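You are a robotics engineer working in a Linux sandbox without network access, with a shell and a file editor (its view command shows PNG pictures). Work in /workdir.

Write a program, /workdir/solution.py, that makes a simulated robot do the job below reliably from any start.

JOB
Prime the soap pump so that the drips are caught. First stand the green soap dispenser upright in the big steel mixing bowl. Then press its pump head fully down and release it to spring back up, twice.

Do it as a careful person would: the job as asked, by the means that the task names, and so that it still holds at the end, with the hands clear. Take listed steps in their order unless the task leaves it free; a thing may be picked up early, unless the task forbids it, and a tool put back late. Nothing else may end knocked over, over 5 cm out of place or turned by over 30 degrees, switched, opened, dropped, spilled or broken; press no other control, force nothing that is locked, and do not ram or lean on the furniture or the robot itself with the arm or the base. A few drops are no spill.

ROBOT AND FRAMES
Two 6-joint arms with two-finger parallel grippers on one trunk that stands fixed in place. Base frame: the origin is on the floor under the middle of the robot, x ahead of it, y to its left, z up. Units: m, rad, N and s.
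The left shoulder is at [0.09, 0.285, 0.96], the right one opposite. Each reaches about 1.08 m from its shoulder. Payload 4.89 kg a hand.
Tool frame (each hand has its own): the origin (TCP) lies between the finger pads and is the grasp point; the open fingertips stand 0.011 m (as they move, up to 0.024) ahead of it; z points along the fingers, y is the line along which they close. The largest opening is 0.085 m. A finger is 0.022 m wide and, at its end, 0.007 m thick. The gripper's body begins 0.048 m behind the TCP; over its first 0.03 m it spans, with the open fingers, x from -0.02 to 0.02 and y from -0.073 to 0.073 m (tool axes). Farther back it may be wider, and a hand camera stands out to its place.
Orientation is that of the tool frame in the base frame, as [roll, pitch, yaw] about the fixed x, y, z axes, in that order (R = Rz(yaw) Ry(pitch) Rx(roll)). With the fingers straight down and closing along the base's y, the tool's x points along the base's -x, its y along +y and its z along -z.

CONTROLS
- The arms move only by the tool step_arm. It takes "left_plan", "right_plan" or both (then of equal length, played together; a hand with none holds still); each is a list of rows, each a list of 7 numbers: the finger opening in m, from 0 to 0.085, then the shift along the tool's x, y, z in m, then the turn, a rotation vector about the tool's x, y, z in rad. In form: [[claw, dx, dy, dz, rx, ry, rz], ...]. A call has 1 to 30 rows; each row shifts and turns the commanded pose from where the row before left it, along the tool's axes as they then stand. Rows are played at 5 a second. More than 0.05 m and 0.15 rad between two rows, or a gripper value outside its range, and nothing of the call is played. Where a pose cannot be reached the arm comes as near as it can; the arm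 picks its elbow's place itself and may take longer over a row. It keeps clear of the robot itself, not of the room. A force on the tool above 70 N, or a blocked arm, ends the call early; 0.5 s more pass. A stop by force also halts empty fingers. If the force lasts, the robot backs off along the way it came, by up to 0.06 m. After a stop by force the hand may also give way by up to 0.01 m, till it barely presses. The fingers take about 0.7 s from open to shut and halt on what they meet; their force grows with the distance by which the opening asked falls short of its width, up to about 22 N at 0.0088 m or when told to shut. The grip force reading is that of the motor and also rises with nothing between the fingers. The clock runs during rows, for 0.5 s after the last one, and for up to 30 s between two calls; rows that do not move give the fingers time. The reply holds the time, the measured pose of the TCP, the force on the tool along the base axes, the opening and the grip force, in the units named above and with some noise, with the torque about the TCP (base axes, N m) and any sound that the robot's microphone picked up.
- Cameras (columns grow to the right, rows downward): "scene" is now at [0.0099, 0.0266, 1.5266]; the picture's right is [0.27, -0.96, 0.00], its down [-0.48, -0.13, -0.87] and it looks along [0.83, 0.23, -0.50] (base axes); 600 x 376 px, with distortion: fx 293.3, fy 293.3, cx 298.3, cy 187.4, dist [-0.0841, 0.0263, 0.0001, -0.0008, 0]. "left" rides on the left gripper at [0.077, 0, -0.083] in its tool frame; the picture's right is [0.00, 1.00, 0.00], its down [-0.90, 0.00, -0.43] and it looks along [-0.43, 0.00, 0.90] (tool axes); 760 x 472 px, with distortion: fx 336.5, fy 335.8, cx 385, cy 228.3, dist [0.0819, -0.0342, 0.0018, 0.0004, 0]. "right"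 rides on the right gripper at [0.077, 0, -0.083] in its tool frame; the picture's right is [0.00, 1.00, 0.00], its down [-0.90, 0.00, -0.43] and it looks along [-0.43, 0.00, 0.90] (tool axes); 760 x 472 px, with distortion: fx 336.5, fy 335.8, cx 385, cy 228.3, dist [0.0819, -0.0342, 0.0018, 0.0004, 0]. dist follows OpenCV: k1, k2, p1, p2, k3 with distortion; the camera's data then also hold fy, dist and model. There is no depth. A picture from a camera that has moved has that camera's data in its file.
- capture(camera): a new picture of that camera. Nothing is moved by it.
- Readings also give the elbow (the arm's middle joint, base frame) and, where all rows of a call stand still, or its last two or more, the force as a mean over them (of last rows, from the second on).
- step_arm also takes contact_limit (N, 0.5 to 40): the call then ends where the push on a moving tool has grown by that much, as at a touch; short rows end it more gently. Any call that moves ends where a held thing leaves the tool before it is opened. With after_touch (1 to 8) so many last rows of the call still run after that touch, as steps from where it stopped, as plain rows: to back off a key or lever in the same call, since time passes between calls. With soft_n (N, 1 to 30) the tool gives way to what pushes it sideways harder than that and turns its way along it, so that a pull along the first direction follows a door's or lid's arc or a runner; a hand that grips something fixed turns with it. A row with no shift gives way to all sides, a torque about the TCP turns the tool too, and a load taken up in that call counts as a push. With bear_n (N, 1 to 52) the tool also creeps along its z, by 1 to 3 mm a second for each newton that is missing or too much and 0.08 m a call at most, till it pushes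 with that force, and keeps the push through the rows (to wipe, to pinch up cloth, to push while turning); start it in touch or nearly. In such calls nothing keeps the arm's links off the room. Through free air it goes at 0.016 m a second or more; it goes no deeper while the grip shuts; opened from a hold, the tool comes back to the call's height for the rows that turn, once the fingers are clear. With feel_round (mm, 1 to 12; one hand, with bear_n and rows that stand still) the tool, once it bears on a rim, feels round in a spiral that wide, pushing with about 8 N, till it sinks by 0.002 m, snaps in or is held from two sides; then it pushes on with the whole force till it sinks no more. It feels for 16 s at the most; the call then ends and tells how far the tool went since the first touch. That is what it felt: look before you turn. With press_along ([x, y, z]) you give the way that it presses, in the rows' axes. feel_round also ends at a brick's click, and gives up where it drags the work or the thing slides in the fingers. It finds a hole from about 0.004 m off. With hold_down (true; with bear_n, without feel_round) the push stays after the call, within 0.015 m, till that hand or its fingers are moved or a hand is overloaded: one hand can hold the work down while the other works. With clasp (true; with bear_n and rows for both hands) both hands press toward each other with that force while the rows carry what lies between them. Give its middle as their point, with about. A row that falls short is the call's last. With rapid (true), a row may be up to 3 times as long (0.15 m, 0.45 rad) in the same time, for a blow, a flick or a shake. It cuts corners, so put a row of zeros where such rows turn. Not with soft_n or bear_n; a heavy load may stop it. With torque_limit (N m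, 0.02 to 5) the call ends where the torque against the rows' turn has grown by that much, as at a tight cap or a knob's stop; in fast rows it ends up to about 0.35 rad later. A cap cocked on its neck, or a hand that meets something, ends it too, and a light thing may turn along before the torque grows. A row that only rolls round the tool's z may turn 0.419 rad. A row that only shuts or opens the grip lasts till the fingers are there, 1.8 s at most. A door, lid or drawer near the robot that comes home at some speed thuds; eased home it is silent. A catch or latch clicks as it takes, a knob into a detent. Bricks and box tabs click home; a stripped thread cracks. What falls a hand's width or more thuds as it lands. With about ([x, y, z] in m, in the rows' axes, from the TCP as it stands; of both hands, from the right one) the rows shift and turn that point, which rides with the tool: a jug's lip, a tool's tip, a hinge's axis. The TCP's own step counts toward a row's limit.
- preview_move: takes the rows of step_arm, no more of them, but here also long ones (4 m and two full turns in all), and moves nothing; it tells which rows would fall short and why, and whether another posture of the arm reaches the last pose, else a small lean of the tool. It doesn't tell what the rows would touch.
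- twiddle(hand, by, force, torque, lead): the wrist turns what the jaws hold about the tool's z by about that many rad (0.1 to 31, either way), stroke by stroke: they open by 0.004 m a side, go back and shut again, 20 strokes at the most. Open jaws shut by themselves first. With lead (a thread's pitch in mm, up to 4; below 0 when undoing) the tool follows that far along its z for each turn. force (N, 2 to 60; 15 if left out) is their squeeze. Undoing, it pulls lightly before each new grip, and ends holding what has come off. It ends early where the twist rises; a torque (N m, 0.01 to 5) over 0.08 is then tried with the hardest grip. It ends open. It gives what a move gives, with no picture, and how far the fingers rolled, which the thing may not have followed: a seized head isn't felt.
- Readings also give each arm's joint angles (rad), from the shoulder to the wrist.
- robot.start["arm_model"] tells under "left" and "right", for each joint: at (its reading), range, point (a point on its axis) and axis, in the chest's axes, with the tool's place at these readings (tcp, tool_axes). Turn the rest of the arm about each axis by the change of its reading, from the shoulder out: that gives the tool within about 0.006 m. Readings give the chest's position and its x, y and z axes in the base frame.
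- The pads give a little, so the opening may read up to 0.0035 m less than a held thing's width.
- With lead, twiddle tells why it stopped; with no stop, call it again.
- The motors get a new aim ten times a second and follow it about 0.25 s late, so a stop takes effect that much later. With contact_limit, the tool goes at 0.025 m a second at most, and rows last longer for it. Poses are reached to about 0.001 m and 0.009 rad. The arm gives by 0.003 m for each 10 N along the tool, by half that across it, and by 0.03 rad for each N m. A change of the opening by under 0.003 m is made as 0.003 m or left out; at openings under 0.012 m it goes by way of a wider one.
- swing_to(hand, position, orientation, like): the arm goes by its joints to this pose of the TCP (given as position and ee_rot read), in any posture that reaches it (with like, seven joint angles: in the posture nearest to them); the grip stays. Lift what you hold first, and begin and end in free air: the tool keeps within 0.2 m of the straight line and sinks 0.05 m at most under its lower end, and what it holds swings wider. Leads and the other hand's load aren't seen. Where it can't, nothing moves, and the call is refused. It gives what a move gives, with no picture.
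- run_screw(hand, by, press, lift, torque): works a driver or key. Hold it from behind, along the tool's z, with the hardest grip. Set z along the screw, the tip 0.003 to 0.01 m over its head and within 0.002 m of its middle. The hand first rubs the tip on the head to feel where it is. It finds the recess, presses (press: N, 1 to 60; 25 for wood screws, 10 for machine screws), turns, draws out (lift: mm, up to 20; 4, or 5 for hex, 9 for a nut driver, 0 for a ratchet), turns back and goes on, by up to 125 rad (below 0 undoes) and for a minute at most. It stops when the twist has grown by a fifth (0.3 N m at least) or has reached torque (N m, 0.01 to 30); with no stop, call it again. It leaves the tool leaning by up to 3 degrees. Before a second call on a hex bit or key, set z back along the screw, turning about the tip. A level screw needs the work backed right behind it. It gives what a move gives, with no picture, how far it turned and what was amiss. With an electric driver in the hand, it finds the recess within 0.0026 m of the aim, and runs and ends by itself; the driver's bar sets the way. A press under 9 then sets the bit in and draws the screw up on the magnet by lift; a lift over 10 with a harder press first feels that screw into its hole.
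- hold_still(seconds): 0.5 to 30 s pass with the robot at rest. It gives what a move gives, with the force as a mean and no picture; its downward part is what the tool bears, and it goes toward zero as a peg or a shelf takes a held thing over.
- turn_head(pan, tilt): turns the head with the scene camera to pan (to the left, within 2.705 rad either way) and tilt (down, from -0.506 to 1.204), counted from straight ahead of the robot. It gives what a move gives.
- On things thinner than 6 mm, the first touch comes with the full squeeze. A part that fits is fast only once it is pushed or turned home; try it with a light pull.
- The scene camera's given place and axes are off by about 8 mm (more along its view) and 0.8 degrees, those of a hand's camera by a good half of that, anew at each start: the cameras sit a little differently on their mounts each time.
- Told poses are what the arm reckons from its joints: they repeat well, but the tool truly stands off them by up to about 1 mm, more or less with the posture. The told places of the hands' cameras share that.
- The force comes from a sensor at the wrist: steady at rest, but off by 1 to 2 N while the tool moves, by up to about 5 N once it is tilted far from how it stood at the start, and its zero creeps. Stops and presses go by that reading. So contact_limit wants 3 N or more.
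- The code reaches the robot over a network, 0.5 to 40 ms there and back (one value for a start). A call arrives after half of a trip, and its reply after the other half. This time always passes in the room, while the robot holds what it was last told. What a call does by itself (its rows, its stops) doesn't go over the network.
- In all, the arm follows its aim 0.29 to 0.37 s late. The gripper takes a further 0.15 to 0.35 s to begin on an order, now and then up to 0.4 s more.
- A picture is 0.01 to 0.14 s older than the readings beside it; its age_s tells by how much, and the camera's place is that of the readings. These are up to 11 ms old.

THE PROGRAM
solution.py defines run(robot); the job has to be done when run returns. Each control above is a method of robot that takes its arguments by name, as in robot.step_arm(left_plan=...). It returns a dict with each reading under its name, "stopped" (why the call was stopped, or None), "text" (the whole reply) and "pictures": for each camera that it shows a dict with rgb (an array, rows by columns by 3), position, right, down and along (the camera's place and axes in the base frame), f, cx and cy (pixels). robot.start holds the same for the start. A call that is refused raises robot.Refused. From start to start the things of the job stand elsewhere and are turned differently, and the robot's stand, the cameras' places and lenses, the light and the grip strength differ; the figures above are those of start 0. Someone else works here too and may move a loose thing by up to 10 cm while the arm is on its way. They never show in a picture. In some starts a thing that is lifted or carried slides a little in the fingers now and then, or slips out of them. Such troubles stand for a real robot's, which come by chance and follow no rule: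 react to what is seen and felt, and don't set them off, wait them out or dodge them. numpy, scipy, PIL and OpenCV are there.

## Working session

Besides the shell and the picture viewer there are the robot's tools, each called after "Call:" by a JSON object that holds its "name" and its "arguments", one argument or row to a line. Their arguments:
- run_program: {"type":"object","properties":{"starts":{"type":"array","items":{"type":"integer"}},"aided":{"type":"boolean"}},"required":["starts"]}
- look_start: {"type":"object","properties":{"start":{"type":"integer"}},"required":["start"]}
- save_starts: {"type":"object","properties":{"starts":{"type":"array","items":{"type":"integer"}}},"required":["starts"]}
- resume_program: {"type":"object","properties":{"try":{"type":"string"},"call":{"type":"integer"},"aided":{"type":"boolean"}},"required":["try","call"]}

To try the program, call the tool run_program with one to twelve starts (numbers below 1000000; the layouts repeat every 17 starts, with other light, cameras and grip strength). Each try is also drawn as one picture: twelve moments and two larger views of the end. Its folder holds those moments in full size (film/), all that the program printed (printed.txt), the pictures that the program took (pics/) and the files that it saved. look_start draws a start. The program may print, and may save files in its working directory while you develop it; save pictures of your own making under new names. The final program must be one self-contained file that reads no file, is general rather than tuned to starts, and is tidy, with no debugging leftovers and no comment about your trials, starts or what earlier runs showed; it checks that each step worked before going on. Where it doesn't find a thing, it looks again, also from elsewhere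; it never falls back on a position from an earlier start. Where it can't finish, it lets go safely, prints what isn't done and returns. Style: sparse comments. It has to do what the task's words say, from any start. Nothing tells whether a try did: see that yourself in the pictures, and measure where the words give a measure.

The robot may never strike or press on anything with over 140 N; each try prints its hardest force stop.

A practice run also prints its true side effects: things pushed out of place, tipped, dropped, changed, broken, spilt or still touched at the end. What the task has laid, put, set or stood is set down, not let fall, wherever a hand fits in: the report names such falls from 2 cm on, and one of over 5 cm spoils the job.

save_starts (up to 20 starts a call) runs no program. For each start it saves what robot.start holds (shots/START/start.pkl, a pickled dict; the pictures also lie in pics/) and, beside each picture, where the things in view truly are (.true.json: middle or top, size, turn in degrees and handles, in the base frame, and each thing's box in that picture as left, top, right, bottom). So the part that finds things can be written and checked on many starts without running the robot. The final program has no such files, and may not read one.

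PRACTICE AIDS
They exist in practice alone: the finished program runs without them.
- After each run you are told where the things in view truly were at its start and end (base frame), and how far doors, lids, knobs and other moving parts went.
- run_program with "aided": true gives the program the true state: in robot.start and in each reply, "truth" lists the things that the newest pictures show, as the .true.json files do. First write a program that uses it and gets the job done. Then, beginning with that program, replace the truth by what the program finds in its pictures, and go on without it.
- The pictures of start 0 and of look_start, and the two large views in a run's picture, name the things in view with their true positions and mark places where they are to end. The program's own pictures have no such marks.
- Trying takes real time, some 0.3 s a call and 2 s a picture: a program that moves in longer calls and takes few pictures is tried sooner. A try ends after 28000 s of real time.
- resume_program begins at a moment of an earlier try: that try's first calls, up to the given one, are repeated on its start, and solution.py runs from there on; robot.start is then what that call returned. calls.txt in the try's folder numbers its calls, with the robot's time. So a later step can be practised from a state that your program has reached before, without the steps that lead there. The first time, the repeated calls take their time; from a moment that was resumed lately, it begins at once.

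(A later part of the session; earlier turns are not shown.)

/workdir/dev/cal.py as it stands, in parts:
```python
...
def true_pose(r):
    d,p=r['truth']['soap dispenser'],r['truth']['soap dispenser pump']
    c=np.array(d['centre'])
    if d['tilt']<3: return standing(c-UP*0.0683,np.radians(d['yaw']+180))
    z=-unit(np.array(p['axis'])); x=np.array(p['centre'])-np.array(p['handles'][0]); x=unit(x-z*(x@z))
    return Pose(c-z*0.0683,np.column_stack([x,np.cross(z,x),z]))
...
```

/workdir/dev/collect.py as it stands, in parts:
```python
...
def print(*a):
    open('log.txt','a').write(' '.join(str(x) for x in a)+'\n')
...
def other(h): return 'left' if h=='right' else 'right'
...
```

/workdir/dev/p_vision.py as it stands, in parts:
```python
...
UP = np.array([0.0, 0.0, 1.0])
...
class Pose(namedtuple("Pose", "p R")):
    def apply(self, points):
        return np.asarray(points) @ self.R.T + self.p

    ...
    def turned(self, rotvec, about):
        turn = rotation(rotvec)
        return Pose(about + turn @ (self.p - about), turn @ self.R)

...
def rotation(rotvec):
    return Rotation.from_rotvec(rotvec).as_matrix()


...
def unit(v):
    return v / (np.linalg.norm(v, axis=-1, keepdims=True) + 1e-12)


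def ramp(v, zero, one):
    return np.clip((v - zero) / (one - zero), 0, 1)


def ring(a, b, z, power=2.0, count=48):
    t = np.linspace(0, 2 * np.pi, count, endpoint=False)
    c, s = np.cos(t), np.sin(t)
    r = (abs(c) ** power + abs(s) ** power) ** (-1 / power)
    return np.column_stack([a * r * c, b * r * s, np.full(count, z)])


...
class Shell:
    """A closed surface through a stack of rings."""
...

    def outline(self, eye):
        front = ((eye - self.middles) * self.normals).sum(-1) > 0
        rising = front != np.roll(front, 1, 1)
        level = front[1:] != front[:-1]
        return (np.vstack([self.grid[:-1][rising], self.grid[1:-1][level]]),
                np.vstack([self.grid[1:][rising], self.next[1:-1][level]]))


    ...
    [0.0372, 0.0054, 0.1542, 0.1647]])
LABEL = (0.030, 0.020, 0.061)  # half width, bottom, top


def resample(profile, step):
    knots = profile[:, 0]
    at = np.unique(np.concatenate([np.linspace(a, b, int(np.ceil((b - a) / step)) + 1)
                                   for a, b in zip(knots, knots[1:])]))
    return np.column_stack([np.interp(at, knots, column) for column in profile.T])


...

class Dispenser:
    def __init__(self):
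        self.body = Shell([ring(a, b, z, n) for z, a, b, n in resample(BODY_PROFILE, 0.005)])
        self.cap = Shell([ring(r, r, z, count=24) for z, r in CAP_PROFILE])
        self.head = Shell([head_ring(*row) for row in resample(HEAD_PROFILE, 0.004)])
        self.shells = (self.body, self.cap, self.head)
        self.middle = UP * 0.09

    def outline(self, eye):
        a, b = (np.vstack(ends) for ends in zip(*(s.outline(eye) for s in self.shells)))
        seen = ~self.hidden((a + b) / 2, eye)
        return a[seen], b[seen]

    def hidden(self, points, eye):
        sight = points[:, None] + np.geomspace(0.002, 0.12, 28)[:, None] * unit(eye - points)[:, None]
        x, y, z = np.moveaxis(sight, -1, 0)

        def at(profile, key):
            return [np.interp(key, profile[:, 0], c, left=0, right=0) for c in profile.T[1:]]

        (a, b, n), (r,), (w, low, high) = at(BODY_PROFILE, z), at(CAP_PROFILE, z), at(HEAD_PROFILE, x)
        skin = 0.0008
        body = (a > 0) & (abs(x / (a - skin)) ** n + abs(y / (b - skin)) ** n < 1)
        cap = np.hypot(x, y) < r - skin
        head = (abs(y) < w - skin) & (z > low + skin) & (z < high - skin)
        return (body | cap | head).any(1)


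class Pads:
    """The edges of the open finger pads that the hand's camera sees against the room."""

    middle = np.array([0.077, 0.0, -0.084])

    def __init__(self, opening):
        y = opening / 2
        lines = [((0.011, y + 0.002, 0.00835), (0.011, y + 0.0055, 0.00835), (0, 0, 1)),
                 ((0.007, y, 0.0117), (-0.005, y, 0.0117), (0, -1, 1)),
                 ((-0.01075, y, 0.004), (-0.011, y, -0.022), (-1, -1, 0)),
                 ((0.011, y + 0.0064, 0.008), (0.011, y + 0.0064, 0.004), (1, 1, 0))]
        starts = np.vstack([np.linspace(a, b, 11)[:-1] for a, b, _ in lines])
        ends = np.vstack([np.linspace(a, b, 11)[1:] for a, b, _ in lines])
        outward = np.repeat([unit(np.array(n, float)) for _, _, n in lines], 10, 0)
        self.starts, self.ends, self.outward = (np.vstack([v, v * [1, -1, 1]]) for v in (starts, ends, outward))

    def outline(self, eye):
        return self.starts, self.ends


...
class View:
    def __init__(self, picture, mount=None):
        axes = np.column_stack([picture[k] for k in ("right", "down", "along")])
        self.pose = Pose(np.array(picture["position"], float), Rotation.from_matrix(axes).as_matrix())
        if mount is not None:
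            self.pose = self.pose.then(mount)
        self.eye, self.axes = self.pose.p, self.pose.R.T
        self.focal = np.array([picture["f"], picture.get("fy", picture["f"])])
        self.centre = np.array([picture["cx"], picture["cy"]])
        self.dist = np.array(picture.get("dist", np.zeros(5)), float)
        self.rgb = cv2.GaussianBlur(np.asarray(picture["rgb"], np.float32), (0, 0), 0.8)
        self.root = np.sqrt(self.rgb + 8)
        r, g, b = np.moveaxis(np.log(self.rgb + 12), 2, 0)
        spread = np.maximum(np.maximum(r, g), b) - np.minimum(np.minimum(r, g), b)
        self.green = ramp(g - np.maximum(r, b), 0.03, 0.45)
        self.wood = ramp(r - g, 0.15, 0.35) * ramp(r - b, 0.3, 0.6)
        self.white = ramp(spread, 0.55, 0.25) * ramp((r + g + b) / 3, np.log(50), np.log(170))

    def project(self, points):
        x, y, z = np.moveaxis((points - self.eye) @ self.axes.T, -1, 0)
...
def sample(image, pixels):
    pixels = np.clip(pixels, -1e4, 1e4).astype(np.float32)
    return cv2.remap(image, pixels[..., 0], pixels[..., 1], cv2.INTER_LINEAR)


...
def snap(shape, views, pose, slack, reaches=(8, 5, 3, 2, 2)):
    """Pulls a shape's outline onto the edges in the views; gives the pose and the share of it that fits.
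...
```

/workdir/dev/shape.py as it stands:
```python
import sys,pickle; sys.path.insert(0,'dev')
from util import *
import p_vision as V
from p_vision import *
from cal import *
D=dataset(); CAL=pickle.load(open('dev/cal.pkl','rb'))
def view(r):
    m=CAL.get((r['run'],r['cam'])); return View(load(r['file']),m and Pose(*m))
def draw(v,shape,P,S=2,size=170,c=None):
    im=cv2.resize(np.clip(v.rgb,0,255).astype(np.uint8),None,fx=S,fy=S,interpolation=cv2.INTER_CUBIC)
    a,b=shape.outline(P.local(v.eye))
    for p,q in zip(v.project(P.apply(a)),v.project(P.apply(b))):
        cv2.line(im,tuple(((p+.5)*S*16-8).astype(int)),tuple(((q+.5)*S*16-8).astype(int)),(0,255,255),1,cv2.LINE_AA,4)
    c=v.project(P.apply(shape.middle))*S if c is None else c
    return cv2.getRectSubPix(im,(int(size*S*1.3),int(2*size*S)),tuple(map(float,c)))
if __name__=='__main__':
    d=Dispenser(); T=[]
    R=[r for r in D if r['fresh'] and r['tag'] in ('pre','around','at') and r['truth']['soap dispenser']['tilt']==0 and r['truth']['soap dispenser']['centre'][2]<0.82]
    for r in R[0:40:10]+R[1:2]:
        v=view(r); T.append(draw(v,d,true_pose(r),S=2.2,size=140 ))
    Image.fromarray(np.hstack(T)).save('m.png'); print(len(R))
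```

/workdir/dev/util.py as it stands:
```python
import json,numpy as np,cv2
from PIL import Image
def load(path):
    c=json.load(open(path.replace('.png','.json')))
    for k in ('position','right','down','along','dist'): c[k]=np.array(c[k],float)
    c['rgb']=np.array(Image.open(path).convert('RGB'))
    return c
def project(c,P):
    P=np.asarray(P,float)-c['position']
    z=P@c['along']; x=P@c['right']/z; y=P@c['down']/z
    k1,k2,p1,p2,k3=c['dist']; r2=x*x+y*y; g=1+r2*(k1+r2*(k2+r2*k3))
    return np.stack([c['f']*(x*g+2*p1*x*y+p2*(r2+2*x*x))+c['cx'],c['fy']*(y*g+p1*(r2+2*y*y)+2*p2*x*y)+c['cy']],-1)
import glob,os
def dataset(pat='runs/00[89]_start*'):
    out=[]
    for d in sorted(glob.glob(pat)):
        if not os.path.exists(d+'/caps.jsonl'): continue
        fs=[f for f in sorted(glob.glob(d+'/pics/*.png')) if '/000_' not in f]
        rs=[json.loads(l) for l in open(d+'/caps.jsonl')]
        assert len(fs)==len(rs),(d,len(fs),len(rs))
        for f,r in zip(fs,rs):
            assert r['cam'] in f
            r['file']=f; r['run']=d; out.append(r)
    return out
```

View /workdir/m.png

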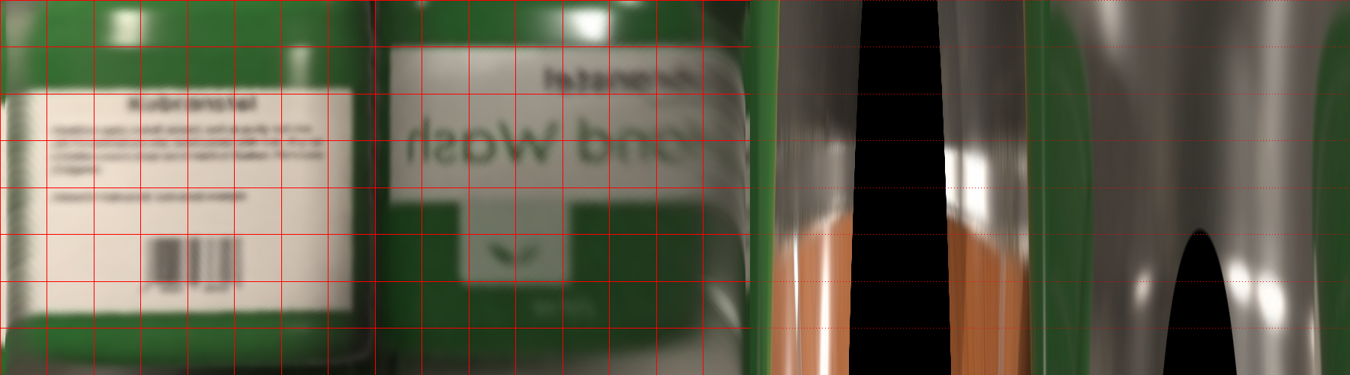

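```bash
cd /workdir; python3 - <<'E'
s=open('dev/p_vision.py').read()
s=s.replace("LABEL = (0.030, 0.020, 0.061)  # half width, bottom, top\n","""LABEL_HEIGHTS = (0.011, 0.072)
BOWL_PROFILE = np.array([  # radius, height
    [0.0, 0.003], [0.045, 0.003], [0.070, 0.020], [0.088, 0.048], [0.099, 0.078], [0.103, 0.103], [0.110, 0.103]])
BOWL_RADIUS, BOWL_HEIGHT, BOWL_FLOOR = 0.110, 0.105, 0.004
""")
s=s.replace('''        self.middle = UP * 0.09

''','''        self.middle = UP * 0.09
        body, cap, head = self.body.scatter(170), self.cap.scatter(40), self.head.scatter(60)
        self.points, self.normals = (np.vstack(v) for v in zip(body, cap, head))
        z = self.points[:, 2]
        self.is_white = np.arange(len(z)) >= len(body[0])
        self.is_label = (z > LABEL_HEIGHTS[0]) & (z < LABEL_HEIGHTS[1]) & (abs(self.points[:, 0]) < 0.037)

    def likeness(self, view, p, R, gap):
        """How well the colours in a view agree with each of many poses."""
        points, normals = self.points @ R.transpose(0, 2, 1) + p[:, None], self.normals @ R.transpose(0, 2, 1)
        facing = (unit(view.eye - points) * normals).sum(-1)
        inner, outer = (sample(view.tints, view.project(points + g * normals)) for g in (-gap, gap))
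        green, white, wood = np.moveaxis(inner, -1, 0)
        face = np.where(self.is_white, white - green, np.where(self.is_label, np.maximum(green, 0.7 * white), green))
        step = inner - outer
        edge = np.where(self.is_white, step[..., 1] + 0.5 * abs(step[..., 2]),
                        step[..., 0] + self.is_label * np.maximum(step[..., 1], 0) * 0.5 - 0.5 * step[..., 2])
        front, grazing = np.maximum(facing, 0), np.maximum(1 - abs(facing) / 0.4, 0)
        return (front * (face - wood)).sum(1) / front.sum(1) + (grazing * edge).sum(1) / grazing.sum(1)

''')
s=s.replace('''    def outline(self, eye):
        front =''','''    def scatter(self, count):
        share = np.cumsum(self.areas) / self.areas.sum()
        k = np.searchsorted(share, (np.arange(count) + np.arange(count) * 0.618 % 1) / count)
        return self.middles.reshape(-1, 3)[k], self.normals.reshape(-1, 3)[k]

    def outline(self, eye):
        front =''')
s=s.replace('''class Pads:''','''class Bowl:
    middle = UP * BOWL_HEIGHT

    def __init__(self):
        self.lip = Shell([ring(BOWL_RADIUS, BOWL_RADIUS, z, count=120) for z in (0.1015, 0.1040)])
        self.spokes = ring(1, 1, 0, count=24)
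        wall = resample(BOWL_PROFILE[1:], 0.003)
        self.points = np.vstack([ring(r, r, z, count=60) for r, z in wall])

    def outline(self, eye):
        return self.lip.outline(eye)

    def likeness(self, view, p, R, gap):
        def tints(radius):
            points = (self.spokes * radius + UP * 0.103) @ R.transpose(0, 2, 1) + p[:, None]
            return sample(view.tints, view.project(points))

        outer, inner, deep = tints(BOWL_RADIUS + gap), tints(BOWL_RADIUS - gap), tints(0.06)
        step = inner - outer
        return (np.clip(step[..., 1] - step[..., 2], -1, 1) - inner[..., 2] - deep[..., 2]).mean(1)


class Pads:''')
s=s.replace('''        self.green = ramp(g - np.maximum(r, b), 0.03, 0.45)
        self.wood = ramp(r - g, 0.15, 0.35) * ramp(r - b, 0.3, 0.6)
        self.white = ramp(spread, 0.55, 0.25) * ramp((r + g + b) / 3, np.log(50), np.log(170))
''','''        green = ramp(g - np.maximum(r, b), 0.03, 0.45)
        white = ramp(spread, 0.55, 0.25) * ramp((r + g + b) / 3, np.log(45), np.log(150))
        wood = ramp(r - g, 0.15, 0.35) * ramp(r - b, 0.3, 0.6)
        self.tints = np.dstack([green, white, wood]).astype(np.float32)
''')
s+='''

def anneal(shape, views, p, R, shift, turn, keep=4):
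    """Breeds the poses that look most like the shape; gives the best few that differ from each other."""
    rng = np.random.default_rng(0)

    def scores(gap):
        return np.concatenate([sum(shape.likeness(v, p[i:i + 500], R[i:i + 500], gap) for v in views)
                               for i in range(0, len(p), 500)]) / len(views)

    def distinct(score, count, apart):
        marks = (np.array([[0, 0, 0], [0, 0, 0.16], [shape.nose, 0, 0.16]]) @ R.transpose(0, 2, 1) + p[:, None])
        chosen, score = [], score.copy()
        while len(chosen) < count and score.max() > -np.inf:
            chosen.append(score.argmax())
            score[np.linalg.norm(marks - marks[chosen[-1]], axis=-1).max(1) < apart] = -np.inf
        return chosen

    for scale, count in ((1.0, 40), (0.7, 24), (0.5, 16), (0.35, 12), (0.25, 8), (0.15, 6)):
        parents = distinct(scores(0.002 + 0.005 * scale), count, 0.015)
        p, R = np.repeat(p[parents], 30, 0), np.repeat(R[parents], 30, 0)
        noise = rng.normal(size=(len(p), 6)) * np.concatenate([shift, turn]) * scale
        noise[::30] = 0
        middle = p + R @ shape.middle + noise[:, :3]
        R = rotation(noise[:, 3:]) @ R
        p = middle - R @ shape.middle
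    return [Pose(p[k], R[k]) for k in distinct(scores(0.002), keep, 0.015)]


Sighting = namedtuple("Sighting", "pose fit likeness")


def judge(shape, views, guess, slack, reaches=(8, 5, 3, 2, 2)):
    pose, fit = snap(shape, views, guess, slack, reaches)
    likeness = np.mean([shape.likeness(v, pose.p[None], pose.R[None], 0.003)[0] for v in views])
    return Sighting(pose, fit, likeness)


def best_of(sightings):
    return max(sightings, key=lambda s: s.fit + 0.6 * s.likeness)


ON_LEVEL = (0.008, 0.008, 0.001, 0.0, 0.0, 0.15)
ANY_WAY = (0.008, 0.008, 0.008, 0.1, 0.1, 0.15)
DISPENSER, BOWL = Dispenser(), Bowl()


def green_spots(views, heights, count=3):
    """Places within the arms' reach that look green from all the views."""
    grid = np.stack(np.meshgrid(np.arange(0.4, 1.25, 0.012), np.arange(-0.9, 0.9, 0.012), heights), -1)
    grid = grid.reshape(len(grid), -1, 3)
    score = np.zeros(grid.shape[:2])
    for view in views:
        far = np.linalg.norm(grid - view.eye, axis=-1)
        near_blur, far_blur = (sample(cv2.GaussianBlur(view.tints[..., 0], (0, 0), s), view.project(grid))
                               for s in (9, 4))
        score += np.sqrt(np.where(far < 0.6, near_blur, far_blur) + 0.01)
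    grid, score, spots = grid.reshape(-1, 3), score.ravel(), []
    for _ in range(count):
        spots.append(grid[score.argmax()])
        score[np.linalg.norm(grid - spots[-1], axis=1) < 0.09] = 0
    return spots


def fit_standing(views, spots, height, height_known=True):
    rng = np.random.default_rng(0)
    p = np.repeat(spots, 700, 0)
    p[:, 2] = height if height_known else p[:, 2] - 0.06
    wide = np.array([1, 1, 0 if height_known else 1])
    p += 0.015 * wide * rng.normal(size=p.shape)
    R = rotation(rng.uniform(-np.pi, np.pi, (len(p), 1)) * UP)
    slack = ON_LEVEL if height_known else (0.008, 0.008, 0.008, 0, 0, 0.15)
    guesses = anneal(DISPENSER, views, p, R, 0.008 * wide, UP * 0.3, keep=2)
    guesses += [guesses[0].turned(UP * np.pi, guesses[0].p)]
    return best_of([judge(DISPENSER, views, g, slack) for g in guesses])


def fit_fallen(views, spots):
    rng = np.random.default_rng(0)
    middle = np.repeat(spots, 4000 // len(spots), 0)
    middle += 0.013 * rng.normal(size=middle.shape)
    R = Rotation.random(len(middle), random_state=0).as_matrix()
    guesses = anneal(DISPENSER, views, middle - 0.06 * R[:, :, 2], R, [0.008] * 3, [0.2] * 3)
    best = best_of([judge(DISPENSER, views, g, ANY_WAY) for g in guesses])
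    spun = [best.pose.turned(best.pose.R[:, 2] * a, best.pose.p) for a in np.radians([0, -35, 35, 145, 180, 215])]
    return best_of([judge(DISPENSER, views, g, ANY_WAY) for g in spun])


def fit_level_bowl(views, table):
    x, y = np.meshgrid(np.arange(0.45, 1.25, 0.015), np.arange(-0.9, 0.9, 0.015))
    p = np.column_stack([x.ravel(), y.ravel(), np.full(x.size, table)])
    guesses = anneal(BOWL, views, p, np.tile(np.eye(3), (len(p), 1, 1)), [0.008, 0.008, 0], [0] * 3, keep=3)
    return best_of([judge(BOWL, views, g, (0.008, 0.008, 0.001, 0, 0, 0)) for g in guesses])


def fit_tipped_bowl(views, near):
    rng = np.random.default_rng(0)
    R = rotation(rng.uniform(-1.1, 1.1, (6000, 3)) * [1, 1, 0])
    rim = near + UP * BOWL_HEIGHT + rng.normal(size=(len(R), 3)) * [0.06, 0.06, 0.008]
    guesses = anneal(BOWL, views, rim - R @ BOWL.middle, R, [0.012, 0.012, 0.008], [0.15, 0.15, 0])
    return best_of([judge(BOWL, views, g, (0.008, 0.008, 0.008, 0.1, 0.1, 0)) for g in guesses])
'''
s=s.replace("        self.middle = UP * 0.09\n","").replace("class Dispenser:\n","class Dispenser:\n    middle, nose = UP * 0.09, 0.04\n\n").replace("    middle = UP * BOWL_HEIGHT\n","    middle, nose = UP * BOWL_HEIGHT, 0.0\n")
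open('dev/p_vision.py','w').write(s)
E
cat > dev/ev1.py <<'E'
import sys,time; sys.path.insert(0,'dev')
from shape import *
def err(P,T): return 'e%4.1f z%+4.1f ax%4.1f yaw%4.0f'%(1000*np.linalg.norm(P.apply(UP*.125)-T.apply(UP*.125)),1000*(P.p[2]-T.p[2]),np.degrees(np.arccos(np.clip(P.R[:,2]@T.R[:,2],-1,1))),np.degrees(np.arccos(np.clip(P.R[:,0]@T.R[:,0],-1,1))))
if __name__=='__main__':
  for run in sorted({r['run'] for r in D}):
    rs=[r for r in D if r['run']==run and r['tag']=='survey']; vs=[view(r) for r in rs]; T=true_pose(rs[-1])
    t=time.time(); sp=green_spots(vs,np.arange(0.6,1.05,0.015)); t1=time.time()
    s=fit_standing(vs[1:],sp,0,False); t2=time.time(); b=fit_level_bowl(vs[1:],s.pose.p[2]); t3=time.time()
    bt=rs[-1]['truth'].get('mixing bowl')
    print(run[5:].ljust(12),'spot%3.0f'%(1000*np.linalg.norm(sp[0]-T.apply(UP*.06))),err(s.pose,T),'%.2f %.2f'%s[1:],'| bowl',np.round(1000*(b.pose.p-bt['top']),1) if bt else np.round(b.pose.p,3),'%.2f %.2f'%b[1:],'| %.1f %.1f %.1f'%(t1-t,t2-t1,t3-t2))
E
python3 dev/ev1.py
```

```text
008_start0   spot 18 e 3.2 z+0.7 ax 0.0 yaw   1 0.85 1.39 | bowl [-2.2  1.  -3. ] 0.84 0.63 | 0.2 0.5 0.1
008_start14  spot 17 e 4.5 z+4.5 ax 0.0 yaw   1 0.65 1.23 | bowl [0.923 0.304 0.754] 0.57 0.25 | 0.1 0.5 0.1
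008_start15  spot 19 e 4.5 z+4.3 ax 0.0 yaw   2 0.85 1.41 | bowl [ 4.9 -3.4 -0.1] 0.65 0.48 | 0.1 0.5 0.1
008_start19  spot 18 e 5.0 z-1.4 ax 0.0 yaw   4 0.71 1.07 | bowl [ 5.5 -1.3 -6.1] 0.60 0.19 | 0.1 0.5 0.1
008_start20  spot 17 e 6.0 z-3.6 ax 0.0 yaw 180 0.80 1.13 | bowl [ 8.2 -2.1 -7.3] 0.75 0.49 | 0.2 0.5 0.1
008_start22  spot 17 e 4.9 z-3.1 ax 0.0 yaw   1 0.66 1.03 | bowl [-2.1  2.6 -7.4] 0.73 0.52 | 0.1 0.5 0.2
008_start25  spot 20 e 4.5 z+4.3 ax 0.0 yaw   1 0.70 1.17 | bowl [0.863 0.155 0.754] 0.67 0.42 | 0.1 0.5 0.1
008_start28  spot 17 e 9.1 z-5.8 ax 0.0 yaw  10 0.67 1.29 | bowl [  0.5  -5.5 -10.3] 0.61 0.30 | 0.1 0.5 0.1
008_start7   spot 15 e 2.0 z-2.0 ax 0.0 yaw   0 0.90 1.40 | bowl [ 5.  -4.6 -6. ] 0.72 0.28 | 0.1 0.5 0.1
008_start9   spot 17 e 5.3 z-3.3 ax 0.0 yaw   4 0.79 1.26 | bowl [0.963 0.299 0.747] 0.83 0.62 | 0.1 0.5 0.1
009_start1   spot 20 e 5.1 z-4.2 ax 0.0 yaw   1 0.76 1.49 | bowl [ 3.7 -4.3 -8.1] 0.70 0.47 | 0.2 0.6 0.1
009_start12  spot 23 e12.6 z-12.1 ax 0.0 yaw   0 0.64 0.99 | bowl [  4.4   4.8 -16.3] 0.58 0.16 | 0.2 0.5 0.1
009_start13  spot 22 e 3.1 z-2.1 ax 0.0 yaw   1 0.77 1.14 | bowl [ 3.5 -4.6 -6.4] 0.65 0.20 | 0.1 0.5 0.1
009_start15  spot 19 e 4.3 z+4.1 ax 0.0 yaw   2 0.83 1.41 | bowl [ 4.9 -3.4 -0.1] 0.76 0.52 | 0.1 0.5 0.1
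009_start16  spot 17 e 2.5 z+1.4 ax 0.0 yaw   1 0.64 1.36 | bowl [ 6.2 -6.9 -3.5] 0.62 0.28 | 0.2 0.5 0.1
009_start4   spot 16 e 6.2 z-3.5 ax 0.0 yaw   1 0.88 1.33 | bowl [ 2.6  2.7 -7.4] 0.76 0.47 | 0.1 0.5 0.1
009_start5   spot 17 e 4.8 z-4.3 ax 0.0 yaw   0 0.76 1.17 | bowl [ 2.4 -2.5 -8.3] 0.77 0.54 | 0.1 0.5 0.1
009_start8   spot 32 e 1.6 z+0.1 ax 0.0 yaw   1 0.73 1.27 | bowl [-2.   0.5 -3.9] 0.76 0.72 | 0.1 0.5 0.1
```

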